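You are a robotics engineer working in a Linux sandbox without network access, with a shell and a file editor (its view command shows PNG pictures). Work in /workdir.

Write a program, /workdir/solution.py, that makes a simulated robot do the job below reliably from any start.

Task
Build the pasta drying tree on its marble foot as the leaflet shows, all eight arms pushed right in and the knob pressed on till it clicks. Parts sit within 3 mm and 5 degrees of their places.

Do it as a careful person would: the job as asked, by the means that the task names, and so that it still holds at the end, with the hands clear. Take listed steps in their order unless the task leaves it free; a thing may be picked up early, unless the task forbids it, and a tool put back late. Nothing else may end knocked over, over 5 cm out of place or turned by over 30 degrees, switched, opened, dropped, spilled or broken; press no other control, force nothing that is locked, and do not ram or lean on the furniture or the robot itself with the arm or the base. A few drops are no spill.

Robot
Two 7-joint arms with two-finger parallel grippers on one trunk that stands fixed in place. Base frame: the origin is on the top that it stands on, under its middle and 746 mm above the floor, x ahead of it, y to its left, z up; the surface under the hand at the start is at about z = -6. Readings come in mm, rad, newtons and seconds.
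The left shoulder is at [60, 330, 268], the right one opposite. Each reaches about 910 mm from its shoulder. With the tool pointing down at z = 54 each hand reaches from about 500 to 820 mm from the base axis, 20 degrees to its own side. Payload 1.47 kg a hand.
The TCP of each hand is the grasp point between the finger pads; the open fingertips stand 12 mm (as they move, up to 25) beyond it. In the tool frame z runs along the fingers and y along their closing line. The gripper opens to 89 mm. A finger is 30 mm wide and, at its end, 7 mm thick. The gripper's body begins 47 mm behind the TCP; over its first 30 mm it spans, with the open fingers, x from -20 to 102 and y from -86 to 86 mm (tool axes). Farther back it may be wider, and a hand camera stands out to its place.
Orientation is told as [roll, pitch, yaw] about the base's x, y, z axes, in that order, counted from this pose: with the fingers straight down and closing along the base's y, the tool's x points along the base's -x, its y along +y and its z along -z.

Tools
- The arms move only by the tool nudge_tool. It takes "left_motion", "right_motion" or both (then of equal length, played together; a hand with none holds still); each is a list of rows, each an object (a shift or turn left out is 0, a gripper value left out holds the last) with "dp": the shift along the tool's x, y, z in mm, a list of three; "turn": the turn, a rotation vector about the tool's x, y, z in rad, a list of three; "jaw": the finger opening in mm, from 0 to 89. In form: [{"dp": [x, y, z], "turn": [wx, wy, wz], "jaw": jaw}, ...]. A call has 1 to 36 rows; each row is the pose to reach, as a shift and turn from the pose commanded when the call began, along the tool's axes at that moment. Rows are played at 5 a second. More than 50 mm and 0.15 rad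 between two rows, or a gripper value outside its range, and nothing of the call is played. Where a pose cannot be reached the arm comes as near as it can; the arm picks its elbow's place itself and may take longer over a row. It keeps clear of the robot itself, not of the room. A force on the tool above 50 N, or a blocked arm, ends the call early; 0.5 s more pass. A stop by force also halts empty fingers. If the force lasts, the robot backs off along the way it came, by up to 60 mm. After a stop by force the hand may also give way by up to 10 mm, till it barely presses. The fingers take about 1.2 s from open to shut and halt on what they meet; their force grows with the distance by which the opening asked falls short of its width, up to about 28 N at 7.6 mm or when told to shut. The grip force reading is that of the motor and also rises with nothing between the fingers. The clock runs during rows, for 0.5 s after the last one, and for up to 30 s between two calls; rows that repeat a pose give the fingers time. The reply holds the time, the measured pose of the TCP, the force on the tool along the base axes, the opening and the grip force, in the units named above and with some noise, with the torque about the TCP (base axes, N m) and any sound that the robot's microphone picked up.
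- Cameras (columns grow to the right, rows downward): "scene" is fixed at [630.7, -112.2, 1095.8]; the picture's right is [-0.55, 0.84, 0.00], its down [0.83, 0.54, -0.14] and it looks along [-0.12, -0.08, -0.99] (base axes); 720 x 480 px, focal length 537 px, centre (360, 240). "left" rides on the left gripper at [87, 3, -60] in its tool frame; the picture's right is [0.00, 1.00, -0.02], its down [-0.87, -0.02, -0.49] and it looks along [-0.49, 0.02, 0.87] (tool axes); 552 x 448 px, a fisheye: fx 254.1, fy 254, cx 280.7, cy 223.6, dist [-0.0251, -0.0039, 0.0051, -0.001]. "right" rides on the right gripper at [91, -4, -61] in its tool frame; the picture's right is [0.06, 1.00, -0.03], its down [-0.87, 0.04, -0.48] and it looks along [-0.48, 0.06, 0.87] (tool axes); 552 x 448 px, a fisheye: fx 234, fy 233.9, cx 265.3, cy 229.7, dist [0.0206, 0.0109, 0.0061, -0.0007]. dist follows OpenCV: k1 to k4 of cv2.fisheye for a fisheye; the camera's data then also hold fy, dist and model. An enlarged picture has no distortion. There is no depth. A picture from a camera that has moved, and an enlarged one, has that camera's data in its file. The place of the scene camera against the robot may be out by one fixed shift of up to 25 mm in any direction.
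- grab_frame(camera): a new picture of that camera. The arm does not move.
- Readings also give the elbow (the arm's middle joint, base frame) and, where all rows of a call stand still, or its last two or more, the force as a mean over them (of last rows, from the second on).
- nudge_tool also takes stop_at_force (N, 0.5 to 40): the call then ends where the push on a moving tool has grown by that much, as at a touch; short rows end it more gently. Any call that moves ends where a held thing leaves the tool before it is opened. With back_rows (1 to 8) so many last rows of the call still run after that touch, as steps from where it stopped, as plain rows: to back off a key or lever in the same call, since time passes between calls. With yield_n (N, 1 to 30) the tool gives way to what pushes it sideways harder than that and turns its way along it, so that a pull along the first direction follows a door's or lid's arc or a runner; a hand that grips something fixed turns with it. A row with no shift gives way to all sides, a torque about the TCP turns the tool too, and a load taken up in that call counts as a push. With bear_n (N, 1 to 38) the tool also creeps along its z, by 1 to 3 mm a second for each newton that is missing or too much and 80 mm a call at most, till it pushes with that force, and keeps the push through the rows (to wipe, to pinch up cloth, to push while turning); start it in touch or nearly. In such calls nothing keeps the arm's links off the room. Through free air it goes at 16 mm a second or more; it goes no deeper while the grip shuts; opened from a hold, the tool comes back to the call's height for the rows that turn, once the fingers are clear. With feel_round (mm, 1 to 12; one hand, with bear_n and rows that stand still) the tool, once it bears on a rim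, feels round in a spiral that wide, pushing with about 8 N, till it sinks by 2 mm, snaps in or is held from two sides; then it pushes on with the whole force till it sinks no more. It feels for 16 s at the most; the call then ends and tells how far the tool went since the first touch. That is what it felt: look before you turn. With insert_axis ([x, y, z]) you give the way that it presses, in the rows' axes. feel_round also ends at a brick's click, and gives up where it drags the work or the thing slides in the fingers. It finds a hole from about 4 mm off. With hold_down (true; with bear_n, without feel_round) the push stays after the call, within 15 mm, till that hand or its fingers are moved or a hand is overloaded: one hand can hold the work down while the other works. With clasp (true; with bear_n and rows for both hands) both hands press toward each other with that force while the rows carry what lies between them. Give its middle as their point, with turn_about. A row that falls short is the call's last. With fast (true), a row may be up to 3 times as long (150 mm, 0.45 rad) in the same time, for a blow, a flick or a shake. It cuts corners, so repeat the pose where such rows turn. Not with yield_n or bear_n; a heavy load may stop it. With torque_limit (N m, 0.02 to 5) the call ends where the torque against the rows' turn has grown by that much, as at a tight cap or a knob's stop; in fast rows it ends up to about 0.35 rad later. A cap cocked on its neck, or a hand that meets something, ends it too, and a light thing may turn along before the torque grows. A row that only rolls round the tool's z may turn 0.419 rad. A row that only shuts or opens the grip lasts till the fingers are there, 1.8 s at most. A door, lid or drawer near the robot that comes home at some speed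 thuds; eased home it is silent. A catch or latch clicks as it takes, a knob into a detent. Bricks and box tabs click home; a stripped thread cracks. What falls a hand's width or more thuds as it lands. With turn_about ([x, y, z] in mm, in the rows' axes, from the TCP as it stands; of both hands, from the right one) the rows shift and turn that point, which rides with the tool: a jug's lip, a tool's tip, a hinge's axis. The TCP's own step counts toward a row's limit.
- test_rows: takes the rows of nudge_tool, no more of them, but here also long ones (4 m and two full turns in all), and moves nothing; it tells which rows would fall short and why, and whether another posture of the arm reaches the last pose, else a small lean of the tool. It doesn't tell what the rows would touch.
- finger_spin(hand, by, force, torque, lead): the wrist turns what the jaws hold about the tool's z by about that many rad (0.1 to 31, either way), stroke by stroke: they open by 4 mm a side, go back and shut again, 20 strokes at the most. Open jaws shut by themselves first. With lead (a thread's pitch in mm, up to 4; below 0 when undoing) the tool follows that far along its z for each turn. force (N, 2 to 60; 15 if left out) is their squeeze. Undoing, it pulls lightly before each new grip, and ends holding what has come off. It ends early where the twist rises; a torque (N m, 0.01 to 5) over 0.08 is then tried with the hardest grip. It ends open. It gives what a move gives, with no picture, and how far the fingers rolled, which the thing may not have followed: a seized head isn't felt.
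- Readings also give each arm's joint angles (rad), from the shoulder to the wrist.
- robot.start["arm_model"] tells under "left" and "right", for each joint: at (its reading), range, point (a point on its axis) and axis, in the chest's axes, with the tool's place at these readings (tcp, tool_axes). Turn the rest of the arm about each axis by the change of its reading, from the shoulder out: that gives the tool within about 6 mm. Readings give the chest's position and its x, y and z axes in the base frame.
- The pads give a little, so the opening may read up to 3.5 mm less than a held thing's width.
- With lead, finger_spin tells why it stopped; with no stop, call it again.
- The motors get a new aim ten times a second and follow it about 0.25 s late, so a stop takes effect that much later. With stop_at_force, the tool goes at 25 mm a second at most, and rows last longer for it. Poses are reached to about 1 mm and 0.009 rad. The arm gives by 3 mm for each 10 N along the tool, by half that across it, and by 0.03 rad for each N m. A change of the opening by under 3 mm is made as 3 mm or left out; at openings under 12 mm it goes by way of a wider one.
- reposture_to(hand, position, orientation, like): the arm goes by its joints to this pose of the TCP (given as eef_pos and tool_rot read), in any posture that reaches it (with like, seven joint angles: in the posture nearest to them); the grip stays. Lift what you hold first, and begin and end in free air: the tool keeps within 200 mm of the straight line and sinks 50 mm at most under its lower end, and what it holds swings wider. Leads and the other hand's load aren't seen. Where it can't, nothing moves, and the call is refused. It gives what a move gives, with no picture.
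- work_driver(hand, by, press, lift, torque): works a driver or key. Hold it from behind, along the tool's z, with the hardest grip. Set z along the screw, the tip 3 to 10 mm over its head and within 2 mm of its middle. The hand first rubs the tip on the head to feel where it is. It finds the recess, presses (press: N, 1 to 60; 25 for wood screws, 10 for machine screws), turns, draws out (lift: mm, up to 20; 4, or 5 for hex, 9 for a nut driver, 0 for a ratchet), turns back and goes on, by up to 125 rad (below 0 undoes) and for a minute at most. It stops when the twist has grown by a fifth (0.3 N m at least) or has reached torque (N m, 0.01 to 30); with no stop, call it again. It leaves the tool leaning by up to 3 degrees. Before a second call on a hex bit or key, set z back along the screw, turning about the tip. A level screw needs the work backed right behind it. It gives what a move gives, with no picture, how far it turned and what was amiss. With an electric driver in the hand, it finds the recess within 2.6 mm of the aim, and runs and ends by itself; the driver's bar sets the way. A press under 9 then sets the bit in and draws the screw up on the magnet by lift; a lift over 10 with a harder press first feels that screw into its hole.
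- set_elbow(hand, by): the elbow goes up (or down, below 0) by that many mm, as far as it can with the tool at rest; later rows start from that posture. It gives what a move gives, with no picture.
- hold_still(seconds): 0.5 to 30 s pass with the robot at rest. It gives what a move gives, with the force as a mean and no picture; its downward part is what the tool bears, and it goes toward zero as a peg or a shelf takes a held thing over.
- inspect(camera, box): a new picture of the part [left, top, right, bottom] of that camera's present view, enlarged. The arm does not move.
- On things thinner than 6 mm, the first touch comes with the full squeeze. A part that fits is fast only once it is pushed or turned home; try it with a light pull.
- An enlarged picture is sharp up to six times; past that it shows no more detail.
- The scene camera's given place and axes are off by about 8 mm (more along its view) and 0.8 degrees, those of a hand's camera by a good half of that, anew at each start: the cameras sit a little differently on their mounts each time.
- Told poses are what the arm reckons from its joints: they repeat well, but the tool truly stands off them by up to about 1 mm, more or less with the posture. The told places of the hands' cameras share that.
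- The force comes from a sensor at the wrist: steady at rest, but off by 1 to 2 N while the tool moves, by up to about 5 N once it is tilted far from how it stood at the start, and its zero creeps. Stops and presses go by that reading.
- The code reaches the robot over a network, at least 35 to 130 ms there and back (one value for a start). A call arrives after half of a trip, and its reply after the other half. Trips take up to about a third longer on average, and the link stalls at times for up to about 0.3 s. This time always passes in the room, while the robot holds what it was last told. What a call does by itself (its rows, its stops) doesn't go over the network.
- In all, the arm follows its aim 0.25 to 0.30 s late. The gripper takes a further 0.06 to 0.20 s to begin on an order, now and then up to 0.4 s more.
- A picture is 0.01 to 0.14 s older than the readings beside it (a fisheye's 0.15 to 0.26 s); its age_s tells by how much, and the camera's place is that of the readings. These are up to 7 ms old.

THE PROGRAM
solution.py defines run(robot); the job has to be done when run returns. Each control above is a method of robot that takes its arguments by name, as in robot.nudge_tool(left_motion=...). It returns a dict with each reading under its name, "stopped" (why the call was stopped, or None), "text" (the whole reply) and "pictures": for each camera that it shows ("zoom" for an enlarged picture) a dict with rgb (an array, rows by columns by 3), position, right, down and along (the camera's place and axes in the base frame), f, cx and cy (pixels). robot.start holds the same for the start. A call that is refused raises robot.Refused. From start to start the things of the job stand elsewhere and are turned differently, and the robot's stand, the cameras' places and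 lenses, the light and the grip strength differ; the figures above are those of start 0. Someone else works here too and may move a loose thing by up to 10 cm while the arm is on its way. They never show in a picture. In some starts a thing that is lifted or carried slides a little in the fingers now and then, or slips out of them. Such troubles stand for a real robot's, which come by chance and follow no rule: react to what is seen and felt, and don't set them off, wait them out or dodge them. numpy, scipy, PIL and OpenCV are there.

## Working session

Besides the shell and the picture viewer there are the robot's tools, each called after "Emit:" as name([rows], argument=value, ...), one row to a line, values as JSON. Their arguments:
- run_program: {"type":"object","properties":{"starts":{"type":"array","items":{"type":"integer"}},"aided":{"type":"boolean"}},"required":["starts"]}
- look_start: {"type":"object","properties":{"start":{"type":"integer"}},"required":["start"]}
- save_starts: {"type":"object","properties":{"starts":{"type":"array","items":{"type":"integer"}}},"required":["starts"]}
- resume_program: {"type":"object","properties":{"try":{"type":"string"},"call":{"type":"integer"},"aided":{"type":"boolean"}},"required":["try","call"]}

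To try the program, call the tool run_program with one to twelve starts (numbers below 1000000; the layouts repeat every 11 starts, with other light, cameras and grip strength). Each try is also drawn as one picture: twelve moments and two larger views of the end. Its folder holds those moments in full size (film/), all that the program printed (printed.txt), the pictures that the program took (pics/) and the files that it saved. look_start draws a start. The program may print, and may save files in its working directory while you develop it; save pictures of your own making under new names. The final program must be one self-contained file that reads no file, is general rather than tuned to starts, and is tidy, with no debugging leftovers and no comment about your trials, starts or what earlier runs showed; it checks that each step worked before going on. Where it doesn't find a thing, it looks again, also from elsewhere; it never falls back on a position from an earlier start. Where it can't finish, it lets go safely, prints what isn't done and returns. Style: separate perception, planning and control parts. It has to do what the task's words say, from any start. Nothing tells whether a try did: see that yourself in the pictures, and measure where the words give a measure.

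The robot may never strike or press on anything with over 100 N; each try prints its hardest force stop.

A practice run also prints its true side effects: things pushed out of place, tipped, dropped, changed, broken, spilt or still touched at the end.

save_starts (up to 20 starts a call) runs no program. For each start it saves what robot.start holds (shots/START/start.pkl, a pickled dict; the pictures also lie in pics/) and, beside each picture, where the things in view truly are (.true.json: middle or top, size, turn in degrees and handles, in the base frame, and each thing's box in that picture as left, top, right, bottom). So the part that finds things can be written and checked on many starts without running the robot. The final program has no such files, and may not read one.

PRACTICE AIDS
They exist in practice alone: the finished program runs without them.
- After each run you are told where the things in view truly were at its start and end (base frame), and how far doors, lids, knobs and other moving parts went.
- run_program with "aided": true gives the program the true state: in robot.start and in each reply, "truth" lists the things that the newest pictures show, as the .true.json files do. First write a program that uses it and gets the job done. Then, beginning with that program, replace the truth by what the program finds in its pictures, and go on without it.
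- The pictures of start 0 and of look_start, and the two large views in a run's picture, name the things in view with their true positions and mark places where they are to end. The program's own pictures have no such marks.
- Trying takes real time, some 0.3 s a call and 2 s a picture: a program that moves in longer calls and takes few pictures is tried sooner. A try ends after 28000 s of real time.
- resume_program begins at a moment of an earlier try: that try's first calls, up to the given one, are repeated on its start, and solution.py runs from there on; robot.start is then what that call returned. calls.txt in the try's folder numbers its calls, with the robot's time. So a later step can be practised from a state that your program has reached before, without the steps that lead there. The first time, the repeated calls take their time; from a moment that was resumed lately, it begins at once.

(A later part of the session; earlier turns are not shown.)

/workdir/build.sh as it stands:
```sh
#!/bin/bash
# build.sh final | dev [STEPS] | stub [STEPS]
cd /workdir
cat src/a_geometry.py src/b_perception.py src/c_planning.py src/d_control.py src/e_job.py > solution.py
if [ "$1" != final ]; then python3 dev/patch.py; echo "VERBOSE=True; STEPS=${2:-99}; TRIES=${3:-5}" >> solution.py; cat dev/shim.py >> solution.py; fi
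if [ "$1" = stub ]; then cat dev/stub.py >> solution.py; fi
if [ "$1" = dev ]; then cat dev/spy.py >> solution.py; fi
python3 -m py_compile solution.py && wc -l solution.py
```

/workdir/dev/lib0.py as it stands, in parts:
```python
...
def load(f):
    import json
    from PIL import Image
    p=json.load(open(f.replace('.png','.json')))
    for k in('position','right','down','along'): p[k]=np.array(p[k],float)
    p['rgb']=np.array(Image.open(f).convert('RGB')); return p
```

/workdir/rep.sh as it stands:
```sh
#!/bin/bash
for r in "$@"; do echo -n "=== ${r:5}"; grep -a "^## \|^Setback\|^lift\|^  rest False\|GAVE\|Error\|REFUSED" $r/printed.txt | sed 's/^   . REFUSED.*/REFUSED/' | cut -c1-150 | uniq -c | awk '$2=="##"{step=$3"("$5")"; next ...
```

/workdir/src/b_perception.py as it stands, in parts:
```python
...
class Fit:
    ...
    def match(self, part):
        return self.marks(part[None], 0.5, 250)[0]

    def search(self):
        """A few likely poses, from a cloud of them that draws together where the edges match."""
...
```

Emit:
run_program(starts=[33,34,36,43], aided=true)

```text
start 33: the program ran to its end; ended at 1476 s after 846 calls; force stops 0; side effects: none; picture: runs/037_start33/film.png
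truly, at the start (base frame, mm): marble foot middle [251.0, -212.0, 6.0], turned 47.0 degrees; square post middle [446.0, -97.0, 6.0], turned -110.0 degrees; round head middle [377.0, -333.0, 31.0], turned 96.0 degrees; dowel arm middle [644.0, -260.0, 11.0], turned -110.0 degrees; dowel arm middle [606.0, -247.0, 11.0], turned -110.0 degrees; dowel arm middle [568.0, -233.0, 11.0], turned -110.0 degrees; dowel arm middle [541.0, -230.0, 11.0], turned -110.0 degrees; dowel arm middle [304.0, -15.0, 11.0], turned -125.0 degrees; dowel arm middle [271.0, 8.0, 11.0], turned -125.0 degrees; dowel arm middle [238.0, 31.0, 11.0], turned -125.0 degrees; dowel arm middle [205.0, 55.0, 11.0], turned -125.0 degrees; green knob middle [125.0, -48.0, 8.0], turned -172.0 degrees; leaflet middle [333.0, -643.0, 129.0], turned 135.0 degrees; dowel rest middle [587.0, -240.0, 2.0], turned 160.0 degrees; dowel rest middle [255.0, 20.0, 2.0], turned 145.0 degrees
truly, at the end (base frame, mm): marble foot middle [351.0, -174.0, 6.0], turned 101.0 degrees; square post middle [351.0, -174.0, 86.0], turned -79.0 degrees; round head middle [351.0, -174.0, 190.0], turned -168.0 degrees; dowel arm middle [428.0, -225.0, 195.0], turned -34.0 degrees; dowel arm middle [442.0, -155.0, 195.0], turned 12.0 degrees; dowel arm middle [299.0, -251.0, 195.0], turned 56.0 degrees; dowel arm middle [402.0, -96.0, 196.0], turned -124.0 degrees; dowel arm middle [333.0, -82.0, 194.0], turned -79.0 degrees; dowel arm middle [260.0, -192.0, 195.0], turned -168.0 degrees; dowel arm middle [370.0, -265.0, 195.0], turned 102.0 degrees; dowel arm middle [273.0, -122.0, 196.0], turned 146.0 degrees; green knob middle [351.0, -174.0, 230.0], turned 128.0 degrees; leaflet middle [333.0, -643.0, 129.0], turned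 135.0 degrees; dowel rest middle [587.0, -240.0, 2.0], turned 160.0 degrees

    stops [ 0.7 -7.6]
   . 840 square_head nud r 1471.1 [ 350.7 -173.5  230.7] F [-0.1  1.3  1.1] M [-0.19, -0.03, -0.01] o 28.9  
   . 841 let_go nud r 1472.7 [ 350.7 -173.5  230.6] F [-0.1  1.2  0.9] M [-0.18, -0.02, -0.01] o 49.5  
   . 842 let_go nud r 1474.3 [ 351.  -173.5  295.2] F [-0.3  1.1  0.9] M [-0.16, -0.03, 0.0] o 49.5  
   . 843 park rep r 1476.2 [ 430.5 -356.3  370.4] F [-0.4  1.3  0.8] M [-0.19, -0.06, -0.01] o 49.5 dq 0.00 
                                                                                                                                                                                                                                                                                                                                                                                                                                                                                                                                                                                                                                                                                                                                                                                                                                                                                                                                                                                                                                                                                                                                                                                                                                                                                                                                                                                                                                                                                                                                                                                                                                                                                                                                                                                                                                                                                                                                                    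                                                                                                                            
## end call 843 t 1476.2 real 2274 cpu 125 filled 8

start 34: the program ran to its end; ended at 1475 s after 830 calls; force stops 0; side effects: none; picture: runs/037_start34/film.png
truly, at the start (base frame, mm): marble foot middle [394.0, -92.0, 4.0], turned -12.0 degrees; square post middle [498.0, 45.0, 4.0], turned 29.0 degrees; round head middle [555.0, -356.0, 28.0], turned 164.0 degrees; dowel arm middle [758.0, -275.0, 5.0], turned -145.0 degrees; dowel arm middle [736.0, -242.0, 8.0], turned -145.0 degrees; dowel arm middle [713.0, -209.0, 8.0], turned -145.0 degrees; dowel arm middle [690.0, -176.0, 5.0], turned -145.0 degrees; dowel arm middle [237.0, 22.0, 8.0], turned -127.0 degrees; dowel arm middle [198.0, 47.0, 8.0], turned -120.0 degrees; dowel arm middle [163.0, 67.0, 8.0], turned -120.0 degrees; dowel arm middle [127.0, 87.0, 8.0], turned -120.0 degrees; green knob middle [289.0, -32.0, 5.0], turned 138.0 degrees; leaflet middle [449.0, -616.0, 123.0], turned 140.0 degrees; dowel rest middle [180.0, 57.0, 0.0], turned 150.0 degrees; dowel rest middle [720.0, -227.0, 0.0], turned 102.0 degrees
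truly, at the end (base frame, mm): marble foot middle [394.0, -96.0, 4.0], turned -122.0 degrees; square post middle [394.0, -96.0, 83.0], turned 146.0 degrees; round head middle [395.0, -96.0, 188.0], turned 148.0 degrees; dowel arm middle [374.0, -5.0, 194.0], turned 102.0 degrees; dowel arm middle [486.0, -75.0, 192.0], turned 13.0 degrees; dowel arm middle [445.0, -17.0, 191.0], turned 57.0 degrees; dowel arm middle [414.0, -187.0, 193.0], turned -78.0 degrees; dowel arm middle [474.0, -146.0, 192.0], turned -32.0 degrees; dowel arm middle [315.0, -46.0, 192.0], turned -32.0 degrees; dowel arm middle [344.0, -175.0, 192.0], turned 58.0 degrees; dowel arm middle [303.0, -116.0, 193.0], turned 13.0 degrees; green knob middle [395.0, -96.0, 228.0], turned 41.0 degrees; leaflet middle [449.0, -616.0, 123.0], turned 140.0 degrees
ow the measured one']
    stops [ 1.3 -6.9]
   . 824 square_head nud r 1469.4 [394.7 -96.  228.8] F [-0.   0.2  0.7] M [-0.01, 0.03, 0.02] o 28.3  
   . 825 let_go nud r 1471.0 [394.7 -96.  228.8] F [0.1 0.1 0.6] M [-0.02, 0.02, 0.02] o 49.7  
   . 826 let_go nud r 1472.7 [394.4 -96.5 294. ] F [-0.3  0.3  0.9] M [-0.06, -0.02, 0.02] o 49.7  
   . 827 park rep r 1474.3 [ 429.5 -356.7  369.9] F [0.  0.1 1. ] M [-0.01, 0.0, 0.02] o 49.7 dq 0.01 
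                                                                                                                                                                                                                                                                                                                                                                                                                                                                                                                                                                                                                                                                                                                                                                                                                                                                                                                                                                                                                                                                                                                                                                                                                                                                                                                                                                                                                                                                                                                                                                                                                                                                                                                                                                                                                                                                                                                                                                                                                                                                                
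## end call 827 t 1474.3 real 2312 cpu 142 filled 8

start 36: the program ran to its end; ended at 1431 s after 847 calls; force stops 0; side effects: none; picture: runs/037_start36/film.png
truly, at the start (base frame, mm): marble foot middle [165.0, 62.0, 4.0], turned 83.0 degrees; square post middle [379.0, 41.0, 4.0], turned -169.0 degrees; round head middle [48.0, -147.0, 31.0], turned 154.0 degrees; dowel arm middle [274.0, -226.0, 9.0], turned -165.0 degrees; dowel arm middle [258.0, -185.0, 9.0], turned -165.0 degrees; dowel arm middle [247.0, -143.0, 9.0], turned -165.0 degrees; dowel arm middle [235.0, -101.0, 9.0], turned -165.0 degrees; dowel arm middle [295.0, 334.0, 9.0], turned -148.0 degrees; dowel arm middle [273.0, 372.0, 9.0], turned -148.0 degrees; dowel arm middle [250.0, 409.0, 9.0], turned -148.0 degrees; dowel arm middle [227.0, 446.0, 9.0], turned -148.0 degrees; green knob middle [-41.0, 201.0, 6.0], turned 27.0 degrees; dowel rest middle [252.0, -164.0, 0.0], turned 105.0 degrees; dowel rest middle [261.0, 390.0, 0.0], turned 122.0 degrees
truly, at the end (base frame, mm): marble foot middle [247.0, 69.0, 4.0], turned -96.0 degrees; square post middle [247.0, 69.0, 90.0], turned -7.0 degrees; round head middle [247.0, 69.0, 203.0], turned -96.0 degrees; dowel arm middle [347.0, 58.0, 208.0], turned 174.0 degrees; dowel arm middle [146.0, 79.0, 207.0], turned -6.0 degrees; dowel arm middle [236.0, -32.0, 207.0], turned 83.0 degrees; dowel arm middle [258.0, 169.0, 206.0], turned -97.0 degrees; dowel arm middle [168.0, 5.0, 207.0], turned 39.0 degrees; dowel arm middle [310.0, -9.0, 209.0], turned 129.0 degrees; dowel arm middle [183.0, 147.0, 208.0], turned -51.0 degrees; dowel arm middle [325.0, 132.0, 209.0], turned -141.0 degrees; green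 knob middle [247.0, 69.0, 246.0], turned 29.0 degrees; dowel rest middle [261.0, 390.0, 0.0], turned 122.0 degrees
 F [1.5 0.5 1.1] M [-0.07, 0.25, -0.01] o 30.8  
   . 841 let_go nud l 1426.3 [246.5  68.9 244.6] F [1.6 0.5 1. ] M [-0.08, 0.24, -0.01] o 50.2  
   . 842 let_go nud l 1427.9 [246.8  69.  309.9] F [1.4 0.8 1.2] M [-0.08, 0.23, -0.01] o 50.2  
   . 843 park rep l 1429.3 [374.2 183.  341.4] F [1.6 0.6 1. ] M [-0.08, 0.24, -0.01] o 50.2 dq 0.01 
   . 844 park rep l 1430.6 [429.8 357.5 370.2] F [1.7 0.4 1.1] M [-0.06, 0.27, -0.01] o 50.2 dq 0.00 
                                                                                                                                                                                                                                                                                                                                                                                                                                                                                                                                                                                                                                                                                                                                                                                                                                                                                                                                                                                                                                                                                                                                                                                                                                                                                                                                                                                                                                                                                                                                                                                                                                                                                                                                                                                                                                                                                                             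                                                                                                                                                                   
## end call 844 t 1430.6 real 2186 cpu 115 filled 8

start 43: the program ran to its end; ended at 2033 s after 1018 calls; force stops 0; side effects: none; picture: runs/037_start43/film.png
truly, at the start (base frame, mm): marble foot middle [349.0, -126.0, 7.0], turned 162.0 degrees; square post middle [446.0, -14.0, 7.0], turned -92.0 degrees; round head middle [333.0, -391.0, 32.0], turned 139.0 degrees; dowel arm middle [601.0, -298.0, 11.0], turned -155.0 degrees; dowel arm middle [578.0, -265.0, 11.0], turned -155.0 degrees; dowel arm middle [561.0, -228.0, 11.0], turned -155.0 degrees; dowel arm middle [546.0, -183.0, 11.0], turned -163.0 degrees; dowel arm middle [229.0, 46.0, 11.0], turned -163.0 degrees; dowel arm middle [217.0, 85.0, 11.0], turned -163.0 degrees; dowel arm middle [214.0, 126.0, 11.0], turned -163.0 degrees; dowel arm middle [194.0, 162.0, 11.0], turned -163.0 degrees; green knob middle [114.0, -166.0, 8.0], turned -125.0 degrees; leaflet middle [327.0, -605.0, 127.0], turned 142.0 degrees; dowel rest middle [569.0, -246.0, 3.0], turned 115.0 degrees; dowel rest middle [211.0, 104.0, 3.0], turned 107.0 degrees
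truly, at the end (base frame, mm): marble foot middle [346.0, -124.0, 7.0], turned -126.0 degrees; square post middle [346.0, -124.0, 87.0], turned -37.0 degrees; round head middle [346.0, -124.0, 191.0], turned -126.0 degrees; dowel arm middle [331.0, -32.0, 197.0], turned 99.0 degrees; dowel arm middle [361.0, -216.0, 196.0], turned 99.0 degrees; dowel arm middle [293.0, -200.0, 194.0], turned -125.0 degrees; dowel arm middle [400.0, -45.0, 194.0], turned 56.0 degrees; dowel arm middle [422.0, -179.0, 195.0], turned 144.0 degrees; dowel arm middle [271.0, -69.0, 196.0], turned -36.0 degrees; dowel arm middle [254.0, -139.0, 195.0], turned 9.0 degrees; dowel arm middle [439.0, -109.0, 196.0], turned -171.0 degrees; green knob middle [346.0, -124.0, 232.0], turned 173.0 degrees; leaflet middle [327.0, -605.0, 127.0], turned 142.0 degrees; dowel rest middle [570.0, -236.0, 3.0], turned 119.0 degrees
stops [ 1.3 -7. ]
   . 1012 square_head nud r 2027.2 [ 347.4 -124.1  232.8] F [-0.   0.6  0.6] M [-0.1, 0.03, -0.02] o 28.9  
   . 1013 let_go nud r 2028.8 [ 347.2 -124.   233.7] F [-0.2  0.5  0.1] M [-0.12, -0.03, -0.01] o 49.6  
   . 1014 let_go nud r 2030.5 [ 347.2 -124.   298.1] F [-0.3  0.3  0.6] M [-0.13, -0.01, -0.02] o 49.6  
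   . 1015 park rep r 2032.1 [ 429.9 -358.   370.7] F [-0.7 -0.1  0.1] M [-0.04, -0.11, -0.02] o 49.6 dq 0.01 
                                                                                                                                                                                                                                                                                                                                                                                                                                                                                                                                                                                                                                                                                                                                                                                                                                                                                                                                                                                                                                                                                                                                                                                                                                                                                                                                                                                                                                                                                                                                                                                                                                                                                                                                                                                                                                                                                                                                                                                                                                                                                
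## end call 1015 t 2032.1 real 3308 cpu 479 filled 8
```

```bash
cd /workdir && ./rep.sh runs/037_*; python3 dev/end.py runs/037_*; grep -a "skews" runs/037_*/printed.txt | cut -c1-200
```

```text
=== 037_start33
 the_head(131) | the right arm was stopped (stopped (right hand): the held thing left the tool; the commanded pose is now the measured one).
=== 037_start34
 arm_1(156) | lift [236.7 21.1 9.6] [([180, 57, 0], 150, 0)] [([179, 60, 0], 148, 0)]
 arm_4(345) | the fingers met something above the dowel.
 arm_8(615) | the fingers met something above the dowel.
=== 037_start36
 the_post(79) | the foot is not where it was. x2
 laying_the_knob_ready(183) | the fingers met something above the knob.
=== 037_start43
 arm_1(133) | the fingers met something above the dowel. | lift [ 547.1 -185.1 12.2] [([570, -248, 3], 115, 0)] [([571, -248, 27], 115, 0)] | rest False 0.26 0.21 | the rest came up with the dowel.
 arm_2(218) | lift [ 547.9 -185.3 11.5] [([571, -248, 3], 115, 0)] [([572, -247, 21], 117, 6)] | rest False 0.27 0.22 | the rest came up with the dowel. | lift [ 548.1 -184.2 12.4] [([572, -246, 3], 116, 0)] [([573, -244, 19], 118, 6)] | rest False 0.28 0.22 | the rest came up with the dowel. | lift [ 549.8 -181.8 12.3] [([575, -244, 3], 116, 0)] [([575, -241, 20], 118, 5)] | rest False 0.28 0.22 | the rest came up with the dowel. | the dowel slipped out of the fingers. | lift [ 546.1 -178.3 10.1] [([574, -240, 3], 120, 0)] [([570, -235, 3], 119, 0)]
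037_start33 s 0.958 head [  0.   0. 184.] [153.0, 227.0] tilt 0 yaw 1.0 post [(0.0, 0)] knob [(array([ 0. ,  0. , -0.3]), [216.0, 244.0], 0)]
     (r-0.8 t+0.8 z-1 a+0 e5) (r-0.2 t+1.3 z-1 a+1 e5) (r-0.2 t-0.1 z-1 a+0 e5) (r+0.1 t+1.3 z-0 a+0 e5) (r+0.6 t+0.1 z-2 a+0 e4) (r-0.4 t+0.3 z-1 a+1 e5) (r-0.2 t+1.3 z-1 a+1 e5) (r+0.6 t+0.5 z-0 a+0 e5)
037_start34 s 0.960 head [  1.   0. 184.] [151.0, 225.0] tilt 0 yaw 0.0 post [(-2.0, 180)] knob [(array([ 0. ,  0. , -0.4]), [214.0, 242.0], 0)]
     (r+0.0 t-0.0 z-0 a-1 e5) (r+0.0 t-0.0 z-2 a+0 e4) (r+0.1 t-0.5 z-3 a-1 e4) (r-0.4 t-2.0 z-1 a-1 e5) (r+0.1 t-0.5 z-2 a+0 e4) (r+1.0 t-0.0 z-2 a+0 e4) (r+0.7 t-1.4 z-2 a+0 e4) (r+0.8 t-1.2 z-1 a+0 e5)
037_start36 s 1.037 head [  0.   0. 199.] [163.0, 243.0] tilt 0 yaw 0.0 post [(-1.0, 180)] knob [(array([ 0. ,  0. , -0.7]), [231.0, 261.0], 0)]
     (r-0.2 t-0.5 z-2 a+0 e5) (r+0.7 t+0.6 z-3 a+0 e4) (r+0.8 t-0.4 z-3 a-1 e4) (r-0.2 t-0.5 z-4 a-1 e3) (r+0.9 t+0.0 z-3 a+0 e4) (r-0.6 t-0.1 z-1 a+0 e6) (r+0.1 t+0.7 z-2 a+0 e5) (r-0.6 t-0.1 z-1 a+0 e5)
037_start43 s 0.963 head [  0.   0. 184.] [154.0, 229.0] tilt 0 yaw 0.0 post [(-1.0, 0)] knob [(array([0. , 0. , 0.5]), [218.0, 246.0], 0)]
     (r-0.4 t+0.4 z-0 a+0 e6) (r-0.4 t+0.4 z-1 a+0 e5) (r-1.0 t+1.8 z-3 a+1 e4) (r+2.1 t+2.7 z-3 a+2 e4) (r+0.2 t+0.2 z-2 a+0 e3) (r-0.6 t-0.4 z-1 a+0 e5) (r-0.4 t+0.4 z-2 a+0 e4) (r+0.6 t+0.3 z-1 a+0 e4)
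runs/037_start33/printed.txt:    skews {0: -0.5, 1: -0.3, 2: -0.2, 3: -1.3, 4: -0.0, 5: -0.5, 6: -0.0, 7: -0.5}
runs/037_start34/printed.txt:    skews {0: -0.0, 1: -0.4, 2: 0.3, 3: 0.3, 4: -0.0, 5: 0.3, 6: 0.9, 7: 0.0}
runs/037_start36/printed.txt:    skews {0: -0.3, 1: -0.2, 2: -0.5, 3: -0.4, 4: -0.4, 5: -0.1, 6: -0.9, 7: -0.1}
runs/037_start43/printed.txt:    skews {0: 1.2, 1: 0.2, 2: -0.6, 3: -0.1, 4: 1.1, 5: -0.0, 6: -0.6, 7: -0.2}
runs/037_start43/printed.txt:    skews {0: 0.1, 1: -0.8, 2: -1.7, 3: -1.3, 4: 0.8, 5: -1.1, 6: -1.7, 7: -1.3}
runs/037_start43/printed.txt:    skews {0: 3.2, 1: 1.5, 2: 0.6, 3: 1.2, 4: 1.9, 5: 1.2, 6: 0.6, 7: 0.8}
```

```bash
cd /workdir && cat dev/end.py; awk '/## setting_the_arms/,/## the_knob/' runs/037_start43/printed.txt | grep -a "stops\|skews\|feel_play\|true_arm nud\|grasp nud.*o [0-9]\.\|crooked" | cut -c1-170 | tail -75
```

```text
import pickle,sys,numpy as np
np.set_printoptions(precision=1,suppress=True,linewidth=200)
def wrap(a,p): return (a+p/2)%p-p/2
for run in sys.argv[1:]:
    e=pickle.load(open(run+'/log.pkl','rb'))[-1]
    if e['f']!='end': continue
    T=list({(t['name'],tuple(np.round(np.array(t['centre'])/6))):t for t in e['truth']}.values()); s=e['world']['scale']
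    g=lambda n:[t for t in T if t['name']==n]
    if not g('round head') or not g('marble foot'): print(run,'?'); continue
    h=g('round head')[0]; f=g('marble foot')[0]; c=np.array(h['centre'])
    print(run[-11:],'s %.3f'%s,'head',c-f['centre'],h['foot_top_z'],'tilt',h['tilt'],'yaw',wrap(h['yaw']-f['yaw'],45),'post',[(wrap(p['yaw']-f['yaw'],90),p['tilt']) for p in g('square post')],'knob',[(np.array(k['centre'])-c-[0,0,42.1*s],k['foot_top_z'],k['tilt']) for k in g('green knob') if k['centre'][2]>100])
    o=[]
    for d in g('dowel arm'):
        v=np.array(d['centre'])-c
        if v[2]<-50: continue
        a=np.degrees(np.arctan2(v[1],v[0])); r=np.hypot(*v[:2])
        o.append('(r%+.1f t%+.1f z%+.0f a%+.0f e%.0f)'%(r-97.2*s,np.radians(wrap(a-f['yaw'],45))*r,v[2]-6.4*s,wrap(d['yaw']-f['yaw'],45),np.degrees((np.diff(d['foot_top_z'])[0]-11*s)/160/s)))
    print('    ',*o)
   . 826 true_arm nud l 1580.4 [ 418.1 -116.7  253.4] F [-0.5  0.1 -0.2] M [-0.01, -0.12, -0.03] o 55.7  
    stops [ 7.9 -6.8]
   . 832 true_arm nud l 1602.2 [ 418.1 -107.5  202.9] F [-0.7 -0.1 -0.2] M [0.0, -0.09, -0.04] o 10.1  
   . 837 true_arm nud l 1609.8 [390.1 -66.  253. ] F [-0.3  0.1 -0.2] M [0.0, -0.07, -0.02] o 56.4  
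    stops [  3.3 -12. ]
   . 843 true_arm nud l 1629.7 [385.1 -62.2 203.8] F [0.4 0.5 0.6] M [-0.03, -0.02, -0.03] o 10.4  
   . 850 true_arm nud l 1638.6 [ 275.8 -141.1  252.9] F [-0.2  0.1 -0.1] M [-0.01, -0.06, -0.02] o 55.7  
    stops [  4.7 -10.1]
   . 856 true_arm nud l 1658.7 [ 275.1 -140.2  202.9] F [ 0.   0.3 -0.1] M [0.05, -0.13, -0.04] o 10.1  
   . 861 true_arm nud l 1666.5 [284.9 -83.8 253.4] F [-0.3 -0.  -0.1] M [0.01, -0.09, -0.02] o 56.4  
    stops [  2.5 -12.3]
   . 867 true_arm nud l 1686.5 [284.2 -85.5 202.7] F [ 0.3  0.3 -0.1] M [-0.04, -0.07, -0.08] o 10.1  
   . 872 true_arm nud l 1694.3 [329.  -53.9 253.4] F [-0.3 -0.1 -0.2] M [0.03, -0.07, -0.03] o 56.0  
    stops [  4.3 -11. ]
   . 878 true_arm nud l 1715.4 [328.8 -52.9 202.8] F [ 0.3 -0.2 -0.2] M [0.02, -0.1, -0.05] o 10.1  
   . 885 true_arm nud l 1724.7 [ 307.4 -185.8  254.2] F [-0.1  0.2 -0.2] M [-0.02, -0.04, -0.02] o 56.4  
    stops [  3.4 -10.8]
   . 891 true_arm nud l 1744.8 [ 307.  -185.5  203.2] F [-0.6  0.1 -0.2] M [0.0, -0.09, -0.01] o 10.1  
   . 896 true_arm nud l 1752.9 [ 407.7 -163.3  252.9] F [-0.2 -0.1 -0.3] M [0.01, -0.07, -0.02] o 56.4  
    stops [ 5.5 -9.1]
   . 902 true_arm nud l 1774.5 [ 408.3 -162.5  202.7] F [-0.7 -0.2  0. ] M [0.01, -0.06, -0.07] o 10.1  
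   . 908 true_arm nud r 1786.7 [ 360.5 -195.9  253.3] F [0.  0.6 0.3] M [-0.11, -0.01, 0.0] o 56.4  
    stops [  3.6 -11.5]
   . 914 true_arm nud r 1807.5 [ 362.8 -195.6  203.3] F [-0.   0.3  0.5] M [-0.04, 0.02, -0.06] o 10.1  
  fit crooked_arms dowel n [919] mark 0.59 at [395.1 -43.  195.3] moved [-0.9  2.2 -1.9] [-1.2  1.1  0.1] err [0.1 0.  1.3] yaw 0.2 tilt 86.1/30
  fit crooked_arms dowel n [919] mark 0.75 at [325.3 -32.6 198.1] moved [0.1 0.7 1. ] [-0.2 -0.5  0. ] err [0.3 0.4 1.1] yaw 0.2 tilt 84.5/6
  fit crooked_arms dowel n [919] mark 0.75 at [267.9 -73.4 197.2] moved [1.1 1.5 0.2] [ 0.6 -0.1 -0.1] err [0.9 0.6 1.2] yaw 0.4 tilt 84.9/5
  fit crooked_arms dowel n [919] mark 0.78 at [ 255.5 -144.3  196.3] moved [ 0.5  1.4 -0.7] [ 0.1  0.9 -0. ] err [0.5 0.7 0.3] yaw -0.1 tilt 86.0/4
  fit crooked_arms dowel n [919] mark 0.78 at [ 299.3 -201.   198.1] moved [2.7 3.  1. ] [-1.1  0.3  0.1] err [1.3 3.  4.1] yaw 0.0 tilt 85.4/30
  fit crooked_arms dowel n [919] mark 0.74 at [ 367.2 -214.1  196.9] moved [-0.2  1.8 -0.2] [0.  0.4 0. ] err [0.2 0.9 0.9] yaw -0.0 tilt 85.4/5
  fit crooked_arms dowel n [919] mark 0.65 at [ 423.4 -173.   198.1] moved [-2.4  1.3  0.9] [ 0.6 -0.9 -0.2] err [-1.6  1.   3.1] yaw 0.4 tilt 84.1/4
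  fit crooked_arms dowel n [919] mark 0.76 at [ 441.7 -101.9  193.6] moved [ 4.1  1.7 -3.6] [ 0.2  4.5 -0. ] err [ 4.7  1.1 -2.4] yaw -0.2 tilt 89.4/5
    skews {0: 1.2, 1: 0.2, 2: -0.6, 3: -0.1, 4: 1.1, 5: -0.0, 6: -0.6, 7: -0.2}
   . 920 true_arm nud r 1818.9 [ 331.7 -196.7  470.7] F [0.5 0.9 0.2] M [-0.18, 0.1, 0.05] o 56.0  
   . 922 true_arm nud r 1822.3 [384.8 -63.  253.4] F [0.1 0.3 0.6] M [-0.1, 0.01, -0.01] o 56.0  
    stops [  2.9 -12.2]
   . 928 true_arm nud r 1842.1 [385.1 -62.7 203.3] F [0.4 0.2 0.8] M [-0.03, 0.02, 0.0] o 10.1  
   . 935 true_arm nud l 1854.7 [ 308.3 -186.5  252.6] F [-0.5  0.1 -0.1] M [0.03, -0.1, -0.02] o 56.0  
    stops [  3.9 -10.5]
   . 941 true_arm nud l 1874.3 [ 307.3 -185.3  203.7] F [-0.7  0.2  0.4] M [-0.02, -0.11, -0.02] o 10.4  
  fit crooked_arms dowel n [946] mark 0.74 at [411.3 -25.3 198.2] moved [14.3 20.1  1.9] [-0.1  0.  -0. ] err [13.3 18.7  4.2] yaw -0.8 tilt 85.3/30
  fit crooked_arms dowel n [946] mark 0.78 at [328.4 -31.9 196. ] moved [ 2.   0.5 -0.6] [ 0.8  0.7 -0. ] err [ 0.4  0.1 -1. ] yaw 0.3 tilt 85.8/6
  fit crooked_arms dowel n [946] mark 0.76 at [269.3 -71.4 195.9] moved [ 1.9  1.8 -1.2] [ 1.7  1.  -0.2] err [ 0.3 -0.4 -0.1] yaw -0.6 tilt 85.9/5
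  fit crooked_arms dowel n [946] mark 0.78 at [ 253.8 -142.3  194.6] moved [-0.7  1.4 -2.8] [ 1.3  2.  -0.2] err [-0.2 -0.3 -0.4] yaw -0.2 tilt 86.6/4
  fit crooked_arms dowel n [946] mark 0.77 at [ 297.6 -201.2  198.3] moved [2.4 1.5 0.9] [-0.8  0.4  0.1] err [1.6 0.8 4.3] yaw -0.1 tilt 85.0/30
  fit crooked_arms dowel n [946] mark 0.74 at [ 364.4 -215.9  197.1] moved [-1.4 -0.3  0.1] [ 1.1  0.2 -0.1] err [ 0.4 -0.9  1.1] yaw 0.0 tilt 85.1/5
  fit crooked_arms dowel n [946] mark 0.65 at [ 421.2 -176.2  200.3] moved [-3.6 -1.3  3.8] [ 1.7 -1.5 -0.3] err [-2.8 -0.2  5.3] yaw -0.5 tilt 83.7/4
  fit crooked_arms dowel n [946] mark 0.76 at [ 441.2 -106.4  193.9] moved [ 3.5 -2.  -2.3] [ 1.3  2.9 -0.1] err [ 3.2 -0.4 -2.1] yaw -0.2 tilt 88.3/5
    skews {0: 0.1, 1: -0.8, 2: -1.7, 3: -1.3, 4: 0.8, 5: -1.1, 6: -1.7, 7: -1.3}
   . 947 true_arm nud l 1886.0 [ 329.4 -107.7  472.4] F [-0.8  0.  -0.3] M [-0.01, -0.14, 0.04] o 56.0  
   . 949 true_arm nud l 1889.5 [385.4 -63.3 252.7] F [-0.4 -0.   0. ] M [0.0, -0.1, -0.03] o 56.0  
    stops [ 5.4 -9.4]
   . 955 true_arm nud l 1909.7 [385.  -62.2 203. ] F [0.2 0.2 0.6] M [-0.01, -0.03, -0.01] o 10.4  
   . 960 true_arm nud l 1918.7 [ 306.1 -183.2  254. ] F [-0.1  0.  -0. ] M [-0.02, -0.04, -0.02] o 56.0  
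    stops [ 5.2 -9.1]
   . 966 true_arm nud l 1939.5 [ 307.9 -185.2  202.9] F [-0.5  0.   0.1] M [-0.07, -0.05, -0.02] o 10.4  
  fit crooked_arms dowel n [971] mark 0.75 at [408.  -23.8 198.4] moved [ 9.1 22.5  2. ] [-3.2 -0.1  0.2] err [12.  18.2  4.4] yaw 0.3 tilt 85.2/30
  fit crooked_arms dowel n [971] mark 0.77 at [326.4 -32.9 196. ] moved [-2.1 -0.9 -0.6] [-1.5  0.5  0.1] err [ 0.4  0.1 -1. ] yaw -0.5 tilt 85.6/6
  fit crooked_arms dowel n [971] mark 0.77 at [268.1 -73.4 195.4] moved [-0.7 -1.8 -1.5] [-0.6  0.9 -0. ] err [ 0.1 -0.4 -0.6] yaw -0.4 tilt 85.9/5
  fit crooked_arms dowel n [971] mark 0.76 at [ 256.1 -144.6  196.6] moved [ 1.6 -2.6 -0.6] [-1.2  0.4  0.1] err [ 1.1 -0.6  1.6] yaw 0.2 tilt 85.2/4
  fit crooked_arms dowel n [971] mark 0.77 at [ 298.4 -202.   198.4] moved [ 4.2 -0.3  1.2] [-1.9  0.2  0.1] err [1.4 1.  4.4] yaw -0.1 tilt 84.9/29
  fit crooked_arms dowel n [971] mark 0.75 at [ 366.4 -215.8  197.3] moved [1.9 0.2 0.2] [-1.2  0.3  0.1] err [ 0.4 -0.8  1.3] yaw 0.3 tilt 85.1/5
  fit crooked_arms dowel n [971] mark 0.64 at [ 424.4 -176.1  196.4] moved [ 0.2  0.2 -0.4] [-0.6  0.4 -0. ] err [-0.6 -1.1  1.4] yaw -0.3 tilt 85.4/4
  fit crooked_arms dowel n [971] mark 0.72 at [ 436.8 -106.   199. ] moved [-1.7  0.   2.5] [-0.8 -0.1 -0.1] err [-1.2 -2.   3. ] yaw -0.2 tilt 85.1/5
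    skews {0: 3.2, 1: 1.5, 2: 0.6, 3: 1.2, 4: 1.9, 5: 1.2, 6: 0.6, 7: 0.8}
```

```bash
cd /workdir && cat > /tmp/t.py <<'E'
import pickle,sys,numpy as np,glob
def wrap(a,p): return (a+p/2)%p-p/2
rows=[]
for run in sorted(glob.glob('runs/03[4-7]_*')):
    try: e=pickle.load(open(run+'/log.pkl','rb'))[-1]
    except Exception: continue
    if e['f']!='end' or 'setting_the_arms' not in open(run+'/printed.txt',errors='ignore').read(): continue
    T=list({(t['name'],tuple(np.round(np.array(t['centre'])/6))):t for t in e['truth']}.values()); s=e['world']['scale']
    g=lambda n:[t for t in T if t['name']==n]
    if not g('round head') or not g('marble foot'): continue
    h=g('round head')[0]; c=np.array(h['centre']); o=[]
    D=[d for d in g('dowel arm') if d['centre'][2]>100]
    m=np.median([wrap(d['yaw']-h['yaw'],45) for d in D])
    for d in D:
        v=np.array(d['centre'])-c
        o.append('%3d:a%+.0f z%+.0f r%+.0f'%(d['tilt'],wrap(d['yaw']-h['yaw'],45),v[2]-5.2*s,np.hypot(*v[:2])-97.2*s))
    print(run[5:],' '.join(o))
print(D[0])
E
python3 /tmp/t.py
```

```text
035_start7   5:a+1 z+0 r+1   6:a+1 z+1 r-0   4:a+1 z-1 r+0   5:a+1 z+0 r+0   5:a+1 z+0 r+0   4:a+1 z-2 r+0   5:a+0 z+0 r+0  30:a+2 z-2 r+1
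036_start34   5:a+0 z+0 r+0   4:a+0 z-1 r+0   4:a+0 z-1 r+0  12:a-1 z+0 r+0   3:a+0 z-2 r+1   3:a+0 z-2 r+1   5:a+0 z+0 r+1   4:a+1 z-1 r-0
036_start35   6:a+0 z+1 r+0   6:a+0 z+1 r-1   4:a+0 z-1 r+0   3:a+0 z-2 r+0   4:a+1 z-1 r+0   7:a+0 z-1 r+0   6:a+0 z+1 r-1  30:a+2 z-2 r-0
036_start36   3:a-1 z-2 r+1   4:a-1 z-0 r+1   4:a+0 z-1 r+0   4:a-1 z-1 r+0   4:a+0 z-1 r-0   5:a+0 z+1 r+1   5:a+0 z-0 r+0   5:a+0 z+1 r+0
036_start37   3:a-1 z-2 r+1   3:a-1 z-2 r+1   5:a-1 z-0 r+0   3:a-1 z-2 r+0   5:a+0 z-1 r-0   5:a-1 z-0 r+1   4:a-1 z-1 r+2   5:a-1 z-0 r+1
036_start38   6:a+0 z+1 r+0   5:a-1 z+0 r+1   4:a-1 z+0 r+0   4:a-1 z-1 r+0   4:a+0 z-1 r+0   4:a+0 z-1 r+0   6:a+0 z+1 r+0   5:a-1 z+0 r+0
036_start39   5:a-1 z-0 r-1   4:a+0 z-1 r+1   3:a-1 z-2 r+0   5:a+0 z-0 r+0   4:a-1 z-1 r-1   5:a-1 z-1 r-1   5:a+0 z-1 r-0   4:a-1 z-1 r-0
036_start40   5:a+0 z+0 r-0   7:a+0 z-1 r+0   4:a+0 z-1 r+0   4:a+0 z-1 r+0   4:a+0 z-1 r+0   4:a+1 z-1 r+0   5:a+0 z+0 r+0  99:a-1 z+0 r+0
036_start41   5:a+0 z+1 r-0   4:a-1 z-1 r-1   4:a+0 z-1 r-0   4:a-1 z-1 r-1   4:a-1 z-0 r+0   3:a-1 z-2 r+1   4:a-1 z-1 r+0   4:a-1 z-1 r+1
036_start42   4:a+0 z-0 r+0   4:a+0 z-0 r+0   4:a+0 z-1 r+0   4:a+0 z-0 r+1   3:a-1 z-1 r+1   5:a+0 z+1 r-0   4:a+0 z-0 r-0   4:a+0 z-1 r+0
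036_start43   5:a+0 z-0 r+1   5:a+0 z-0 r+0   5:a+0 z-0 r+0  30:a+2 z-2 r-0   4:a+0 z-0 r+0   5:a+0 z-0 r-1   4:a+0 z-0 r+0   5:a+0 z-0 r+0
037_start33   5:a-1 z+0 r-1   5:a+0 z+0 r-0  11:a-1 z+0 r-0   6:a-1 z+1 r+0   4:a-1 z-1 r+1   5:a+0 z+0 r-0   5:a+0 z+0 r-0   5:a-1 z+1 r+1
037_start34   6:a-1 z+1 r+0   4:a+0 z-1 r+0   3:a-1 z-2 r+0   7:a-1 z+0 r-0   4:a+0 z-1 r+0   4:a+0 z-1 r+1   4:a+0 z-1 r+1   8:a+0 z+0 r+1
037_start36   5:a+0 z-0 r-0   4:a+0 z-1 r+1   4:a-1 z-1 r+1   3:a-1 z-2 r-0   4:a+0 z-1 r+1   6:a+0 z+1 r-1   5:a+0 z-0 r+0   5:a+0 z+1 r-1
037_start43   5:a+0 z+1 r-0   5:a+0 z-0 r-0  30:a+1 z-2 r-1  30:a+2 z-2 r+2   4:a+0 z-1 r+0   5:a+0 z-0 r-1   4:a+0 z-1 r-0   5:a+0 z-0 r+1
{'name': 'dowel arm', 'centre': [331.0, -32.0, 197.0], 'size': [154.0, 10.0, 10.0], 'yaw': 99.0, 'tilt': 5, 'foot_top_z': [184.0, 210.0]}
```

```bash
cd /workdir && cat > /tmp/t2.py <<'E'
import pickle,sys,numpy as np
def wrap(a,p): return (a+p/2)%p-p/2
L=pickle.load(open(sys.argv[1]+'/log.pkl','rb')); seen=set(); last=None
for e in L:
    for v in e['views']:
        if v['n'] in seen or not v['truth']: continue
        seen.add(v['n']); T=v['truth']
        h=[t for t in T if t['name']=='round head' and t['centre'][2]>100]
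        if not h or e['world'].get('head') is None: continue
        h=h[0]; c=np.array(h['centre']); s=e['world']['scale']; H=e['world']['head']; y0=np.degrees(np.arctan2(H[1,0],H[0,0])); o={}
        for d in T:
            if d['name']=='dowel arm' and d['centre'][2]>100:
                w=np.array(d['centre'])-c; k=int(round((np.degrees(np.arctan2(w[1],w[0]))-y0)/45))%8
                if k in eval(sys.argv[2]): o[k]='t%d a%+.0f z%+.0f r%+.0f y%d'%(d['tilt'],wrap(d['yaw']-h['yaw'],45),w[2]-5.2*s,np.hypot(*w[:2])-97.2*s, abs(wrap(d['yaw']-y0-45*k,360))>90)
        if o and o!=last: print(v['n'],e.get('who'),o)
        last=o
E
python3 /tmp/t2.py runs/037_start43 "[0,4]" | cut -c1-120 | head -70; grep -a "^## " runs/037_start43/printed.txt | cut -c1-40 | tr '\n' ' '
```

```text
438 see_head {0: 't22 a+1 z+7 r+70 y0'}
442 check_hold {0: 't23 a+1 z+7 r+70 y0'}
445 sight_dowel {0: 't22 a+1 z+3 r+35 y0'}
475 locate {0: 't30 a+0 z-2 r-1 y0'}
493 see_head {4: 't29 a+2 z+5 r+71 y0', 0: 't30 a+0 z-2 r-1 y0'}
500 sight_dowel {4: 't30 a+1 z+3 r+36 y0', 0: 't30 a+0 z-2 r-1 y0'}
525 see_head {4: 't30 a+2 z-2 r-1 y0', 0: 't30 a+0 z-2 r+1 y0'}
531 see_head {4: 't30 a+0 z-2 r-1 y0', 0: 't30 a+1 z-2 r+1 y0'}
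559 check_hold {4: 't30 a+0 z-2 r+1 y0', 0: 't30 a+1 z-2 r+0 y0'}
592 locate {4: 't30 a+0 z-2 r-0 y0', 0: 't30 a+1 z-2 r+1 y0'}
614 check_hold {4: 't30 a+0 z-2 r+0 y0', 0: 't30 a+1 z-2 r+0 y0'}
647 locate {4: 't30 a+0 z-2 r-0 y0', 0: 't30 a+1 z-2 r+0 y0'}
669 sight_dowel {4: 't30 a+0 z-2 r+0 y0', 0: 't30 a+1 z-2 r+0 y0'}
696 see_head {4: 't30 a+1 z-2 r-0 y0', 0: 't30 a+0 z-2 r+1 y0'}
702 see_head {4: 't30 a-1 z-2 r+0 y0', 0: 't30 a+0 z-2 r-0 y0'}
734 check_hold {4: 't30 a-1 z-2 r+0 y0', 0: 't30 a+1 z-2 r+1 y0'}
767 see_head {4: 't30 a+0 z-2 r+0 y0', 0: 't30 a+1 z-2 r+0 y0'}
773 see_head {4: 't30 a-2 z-2 r-1 y0', 0: 't30 a+2 z-2 r+1 y0'}
799 check_hold {4: 't30 a-2 z-2 r-0 y0', 0: 't30 a+2 z-2 r+1 y0'}
838 see_head {4: 't30 a-2 z-2 r-0 y0', 0: 't30 a+1 z-2 r+1 y0'}
851 see_head {4: 't30 a-2 z-2 r+0 y0', 0: 't30 a+2 z-2 r+1 y0'}
862 see_head {4: 't30 a-2 z-2 r-0 y0', 0: 't30 a+2 z-2 r+2 y0'}
886 see_head {4: 't30 a-2 z-2 r-0 y0', 0: 't30 a+2 z-2 r+1 y0'}
897 see_head {4: 't30 a+1 z-2 r-0 y0', 0: 't30 a+1 z-2 r+1 y0'}
909 see_head {4: 't30 a+1 z-2 r-1 y0', 0: 't30 a+1 z-2 r+1 y0'}
919 crooked_arms {4: 't30 a+1 z-2 r-0 y0', 0: 't30 a+1 z-2 r+1 y0'}
936 see_head {4: 't30 a+1 z-2 r-1 y0', 0: 't30 a+1 z-2 r+2 y0'}
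946 crooked_arms {4: 't30 a+2 z-2 r-1 y0', 0: 't30 a+2 z-2 r+2 y0'}
971 crooked_arms {4: 't29 a+1 z-2 r-1 y0', 0: 't30 a+2 z-2 r+2 y0'}
## raising_the_hands call 0 t 0.0 real 0 ## finding_the_foot call 6 t 11.7 real 1 ## finding_the_parts call 59 t 81.8 real ## the_post call 81 t 107.9 real 129 ## the_head call 106 t 153.9 real 184 ## laying_the_knob_ready call 133 t 199. ## arm_1 call 133 t 199.4 real 241 ## arm_2 call 218 t 355.1 real 462 ## arm_3 call 467 t 976.4 real 1633 ## arm_4 call 520 t 1058.6 real 1760 ## arm_5 call 584 t 1167.5 real 1930 ## arm_6 call 640 t 1256.9 real 2084 ## arm_7 call 691 t 1337.5 real 2224 ## arm_8 call 761 t 1462.0 real 2424 ## setting_the_arms_straight call 823 t  ## the_knob call 971 t 1946.9 real 3195 ## pressing_the_knob_on call 996 t 1992. ## squaring_the_head call 1005 t 2008.5  ## end call 1015 t 2032.1 real 3308 cpu  
```

```bash
cd /workdir && grep -a "^## arm\|^    feed\|^    press" runs/037_start43/printed.txt | sed 's/\] \[.*/]/; s/ call.*//' | tr -s ' ' | tr '\n' ' ' | sed 's/## /\n/g; s/ press / p/g; s/ feed / f/g'; echo; for r in 035_start7 036_start35 036_start43; do echo $r; grep -a "^## arm\|^    feed\|^    press" runs/$r/printed.txt | sed 's/\] \[.*/]/; s/ call.*//' | tr -s ' ' | tr '\n' ' ' | sed 's/## /\n/g; s/ press / p/g; s/ feed / f/g' | awk '{print $1,$2,$3,$4,$5,$6,$7,$8,$9,$10,$11,$12,$13,$14,$15,$16}'; done
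```

```text
arm_1  f[0.4 6. ]  f[5.9 6.9]  f[14. 6.8]  p[18.7 14.4]  p[23.4 11.5]  p[23.7 3.6]  p[27.9 -2.6]  p[40.2 -2. ]  p[38.3 -2.2]  p[43.5 -2.6] 
arm_2  f[0.2 6. ]  f[5.1 8.2]  f[12.4 8.8]  f[15.1 9. ]  p[17.5 13.1]  p[23.7 9.6]  p[34.2 9.3]  p[34.4 -2.6]  p[37.2 -2.2]  p[39.4 -2.6]  p[43.8 -2.5] 
arm_3  f[0.4 6.1]  f[ 0.7 11.6]  f[ 0.4 15.6]  p[5.9 4.1]  p[15.5 1.4]  p[22.7 -1.4]  p[35.4 -2. ]  p[41.3 -2.2]  p[41.4 -2.6] 
arm_4  f[0.3 6. ]  f[7.6 7.4]  f[12.6 7.4]  f[15.1 7.5]  p[20.5 14.3]  p[19.9 7.8]  p[20.3 0.4]  p[30.9 -1.9]  p[40.9 -2.6]  p[38.3 -2.6]  p[43.6 -2.7] 
arm_5  f[0.6 6.1]  f[6.2 7. ]  f[10.9 7.4]  f[12.6 8.6]  f[12.5 10.4]  f[12.2 12.3]  f[12.4 14.6]  p[10.1 7.2]  p[12.7 -0.2]  p[22.2 -1.9]  p[32.9 -2.4]  p[41.7 -3. ]  p[42.4 -2.9] 
arm_6  f[0.3 5.8]  f[6.4 8.1]  f[11.5 8.1]  f[13.2 8.7]  p[13.4 10.2]  p[13.3 2.2]  p[26.5 0.8]  p[38.7 0.1]  p[34.9 -2.4]  p[45.6 -2.7]  p[40.5 -2.6] 
arm_7  f[-0.1 5.4]  f[8.5 6.9]  f[12.4 6.8]  f[14.5 6.7]  p[16.4 12.5]  p[16.8 6.4]  p[17. -1.4]  p[29.9 -2. ]  p[38. -2.5]  p[38.8 -2.7]  p[42. -3.6]  p[43.3 -3.5]  p[43.5 -3.6] 
arm_8  f[-0. 6.5]  f[7.4 7.3]  f[12.6 7.5]  f[14.6 7.7]  p[16.9 11.4]  p[16.5 3.1]  p[21.2 -1.9]  p[34.3 -2. ]  p[41.1 -2.6]  p[41.7 -3.1]  p[42.9 -2.6] 
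035_start7
036_start35
               
arm_1 f[0.1 6.1] f[4.3 7.5] f[10.5 7.7] f[11.4 9. ] f[11.8 11.5] f[11.7 12.8] f[11.3 15.2]
arm_2 f[-0. 6.9] f[7.1 7.2] f[12.6 7.3] f[14.6 7.6] p[14.7 11.4] p[14.7 2.9] p[21.6 -1.7] p[33.5
arm_3 f[0.2 5.7] f[8.2 6.8] f[13. 6.5] f[15. 6.2] p[18.2 12.9] p[18.5 6.3] p[18.5 -1.7] p[30.9
arm_4 f[0.1 6. ] f[5. 7.1] f[10.7 7.4] f[13.1 7.6] p[15.1 13.8] p[18.3 8.7] p[18.8 0.3]
arm_5 f[0.2 6.2] f[5.3 7.1] f[11. 7.7] f[13.2 8. ] p[18. 13.] p[27.5 12.4] p[29.3 6.1]
arm_6 f[0.5 5.4] f[7.7 6.1] f[12.6 6.4] f[14.2 6.7] p[16.8 12.2] p[16.8 6.4] p[23.3 1.5] p[26.7
arm_7 f[0.3 5.6] f[8.4 6.3] f[11.8 7.1] f[13. 8.4] p[13. 9.4] p[13.1 1.7] p[20.7 -2.2] p[29.9
arm_8 f[-0.1 6.5] f[-0.1 11.3] f[ 0.1 16.6] p[7.6 4.1] p[20.6 3.5] p[20.8 -2.1] p[31.2 -2.9]
036_start43
               
arm_1 f[4.5 3.6] f[6.8 7.5] f[13.2 7.5] p[20.1 14.6] p[23.7 11.2] p[24.2 3.2] p[30.3 -1.1] p[41.3
arm_2 f[0.2 5.9] f[6.8 7.1] f[13. 7.2] f[14.8 7.4] p[18.1 14.4] p[23.4 10.8] p[35.3 10.9] p[34.1
arm_3 f[0.5 6.1] f[5.2 7.4] f[11.7 7.6] f[13.8 7.8] p[12.6 11.9] p[12.6 4. ] p[16.7 -0.8]
arm_4 f[-0. 5.7] f[8. 6.6] f[11.5 6.5] f[13.6 7.4] p[13.3 9.4] p[13.1 2.2] p[21.6 -0.8] p[31.6
arm_5 f[-0. 5.3] f[5.1 6.5] f[10.7 7.4] f[13.7 7. ] p[15.6 11.9] p[15.6 3.5] p[20. -1.8]
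arm_6 f[1. 5.8] f[-0.1 11.1] f[ 0.8 15.3] p[7.3 4.9] p[10.2 -0.8] p[22.7 -1.5] p[32. -2.]
arm_7 f[0.3 5.4] f[5.9 7. ] f[12.4 7.1] f[15.2 7.5] p[17.2 12.6] p[17.3 4.7] p[20.6 -1.8]
arm_8 f[0.5 5.8] f[5.6 7.3] f[11. 7.2] f[13.8 7.4] p[16.2 12.1] p[16.7 4.5] p[24.9 1. ]
```

```bash
cd /workdir && cat > /tmp/t3.py <<'E'
import re,glob
for run in sorted(glob.glob('runs/0[23][0-9]_*')):
    try: L=open(run+'/printed.txt',errors='ignore').read().split('\n')
    except Exception: continue
    cur=None; out=[]
    for l in L:
        m=re.search(r'fit (sight_dowel|check_hold) dowel.*tilt ([\d.]+)/(\d+)',l)
        if m:
            if cur is None or cur['f']: cur=dict(f=[],p=[]); out.append(cur)
            cur['t']=int(m[3])
        m=re.match(r'    feed \[\s*(\S+)\s+(\S+?)\s*\]',l)
        if m and cur: cur['f'].append((float(m[1]),float(m[2])))
    if any(c['f'] for c in out): print(run[5:],' '.join('%d%s'%(c['t'],'' if c['f'][-1][0]>5 else '!LOOSE') for c in out if c['f']))
    elif any(c['t']>9 for c in out): print(run[5:],'(nofeed)',[c['t'] for c in out])
E
python3 /tmp/t3.py; cat dev/mkresume.py; cat dev/x4.py; ls shots
```

```text
028_start0 6 6 6 6 6 5 6 5
028_start10 6 6 8 6 5 6 6
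028_start2 6 6 6 6 6 6 6
028_start4 6 6 6 11 6 6
028_start7 6 7 6 5 6 12 6 6
028_start8 6 6 6 6 6 6 6
030_start10 6 6 6 6 7 6 6
030_start18 6
030_start2 6 4 5 5 6 6 6 7 6 6 7 6 6 6 6 6 6 6
030_start21 6 6 6 6
030_start3 5 6 5 5 6 6 6 5
030_start4 6 6 6 6 6 6 6 6
030_start5 7
030_start6 6 6 6 6 6 6 5 11
030_start7 6 6 6 6 6 6 6 22
030_start9 6 6 6 6 6 6 6 6
032_start4 4 4 10
034_start4 4 4 10 22!LOOSE
036_start34 5 5 5 5 5 5 5 14
036_start35 5 5 5 9 5 4 5 31!LOOSE
036_start36 5 5 5 4 5 5 5 4
036_start37 4 5 4 5 5 5 5 5
036_start38 5 5 5 5 5 5 5 5
036_start39 5 5 5 5 5 5 5 4
036_start40 5 5 5 4 5 10 4 97
036_start41 5 5 5 5 5 5 5 4
036_start42 4 4 5 8 7 8 4 4 4 5 5 5 4
036_start43 7 5 5 5 5 29!LOOSE 4 5
037_start33 5 5 5 5 5 5 5 11
037_start34 5 4 4 4 5 5 9 9
037_start36 5 5 5 4 5 4 5 5
037_start43 4 22 30!LOOSE 5 5 4 5 5
"""python3 dev/mkresume.py RUN STEP EXPFILE : dev build + state of that step + experiment(job)"""
import sys,pickle,os,base64
run,step,exp=sys.argv[1],int(sys.argv[2]),sys.argv[3]
os.system('./build.sh dev 99 '+(sys.argv[4] if len(sys.argv)>4 else '4'))
e=[e for e in pickle.load(open(f'runs/{run}/log.pkl','rb')) if e['f']=='state' and e['step']==step][0]
import glob
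st=pickle.load(open(sorted(glob.glob('shots/*/start.pkl'))[0],'rb'))
n=run.split('start')[1]
if os.path.exists(f'shots/{n}/start.pkl'): st=pickle.load(open(f'shots/{n}/start.pkl','rb'))
else: print('no shot of this start: lenses wrong')
lens={h:{k:v for k,v in st['pictures'][h].items() if k!='rgb'} for h in('left','right')}
import numpy as np, json
def plain(x):
    if isinstance(x,np.ndarray): return {'__a':x.tolist()}
    if isinstance(x,set): return {'__s':[int(i) for i in x]}
    if isinstance(x,dict): return {k:plain(v) for k,v in x.items()}
    if isinstance(x,(list,tuple)): return [plain(v) for v in x]
    if isinstance(x,np.generic): return x.item()
    return x
blob=json.dumps(plain(dict(e,lens=lens,shape=list(st['pictures']['left']['rgb'].shape),start={k:st[k] for k in('arm_model','chest axes','chest position')})))
print('state at call',e['call'])
open('solution.py','a').write('''
import json as _js
_S=_js.loads(%r,object_hook=lambda d:np.array(d['__a']) if '__a' in d else set(d['__s']) if '__s' in d else d)
'''%blob+open(exp).read()+'''
def run(robot):
    R=type('R',(),dict(__getattr__=lambda s,k:getattr(robot,k)))()
    R.start=dict(_S['start'],**{k:v for k,v in robot.start.items() if k!='pictures'},pictures={h:dict(l,rgb=np.zeros(_S['shape'])) for h,l in _S['lens'].items()})
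    job=D.job=Job(R); vars(job.world).update(_S['world']); job.sight.mounts.update(_S['mounts']); job.rig.offset=_S['offset']; job.rig.aim={h:job.rig.pose(h) for h in OTHER}
    try: experiment(job)
    except Exception: print(_tb.format_exc()[-1500:])
    try: D.log.append(dict(f='end',views=[],truth=sum([robot.grab_frame(camera=c).get('truth') or [] for c in('scene','left','right')],[]),world=wmeta(job.world)))
    except Exception: pass
    _pk.dump(D.log,open('log.pkl','wb')); print(' '*2000)
''')
def experiment(job):
    for name,step in job.steps()[_S['step']:_S['step']+4]+[('leave',job.leave)]:
        print('##',name.replace(' ','_'),'call',D.n,'t',job.rig.reading['time'])
        if not job.attempt(step,TRIES): print('GAVE UP'); break
0
1
10
11
12
13
14
15
16
17
18
19
2
3
4
5
6
7
8
9
```

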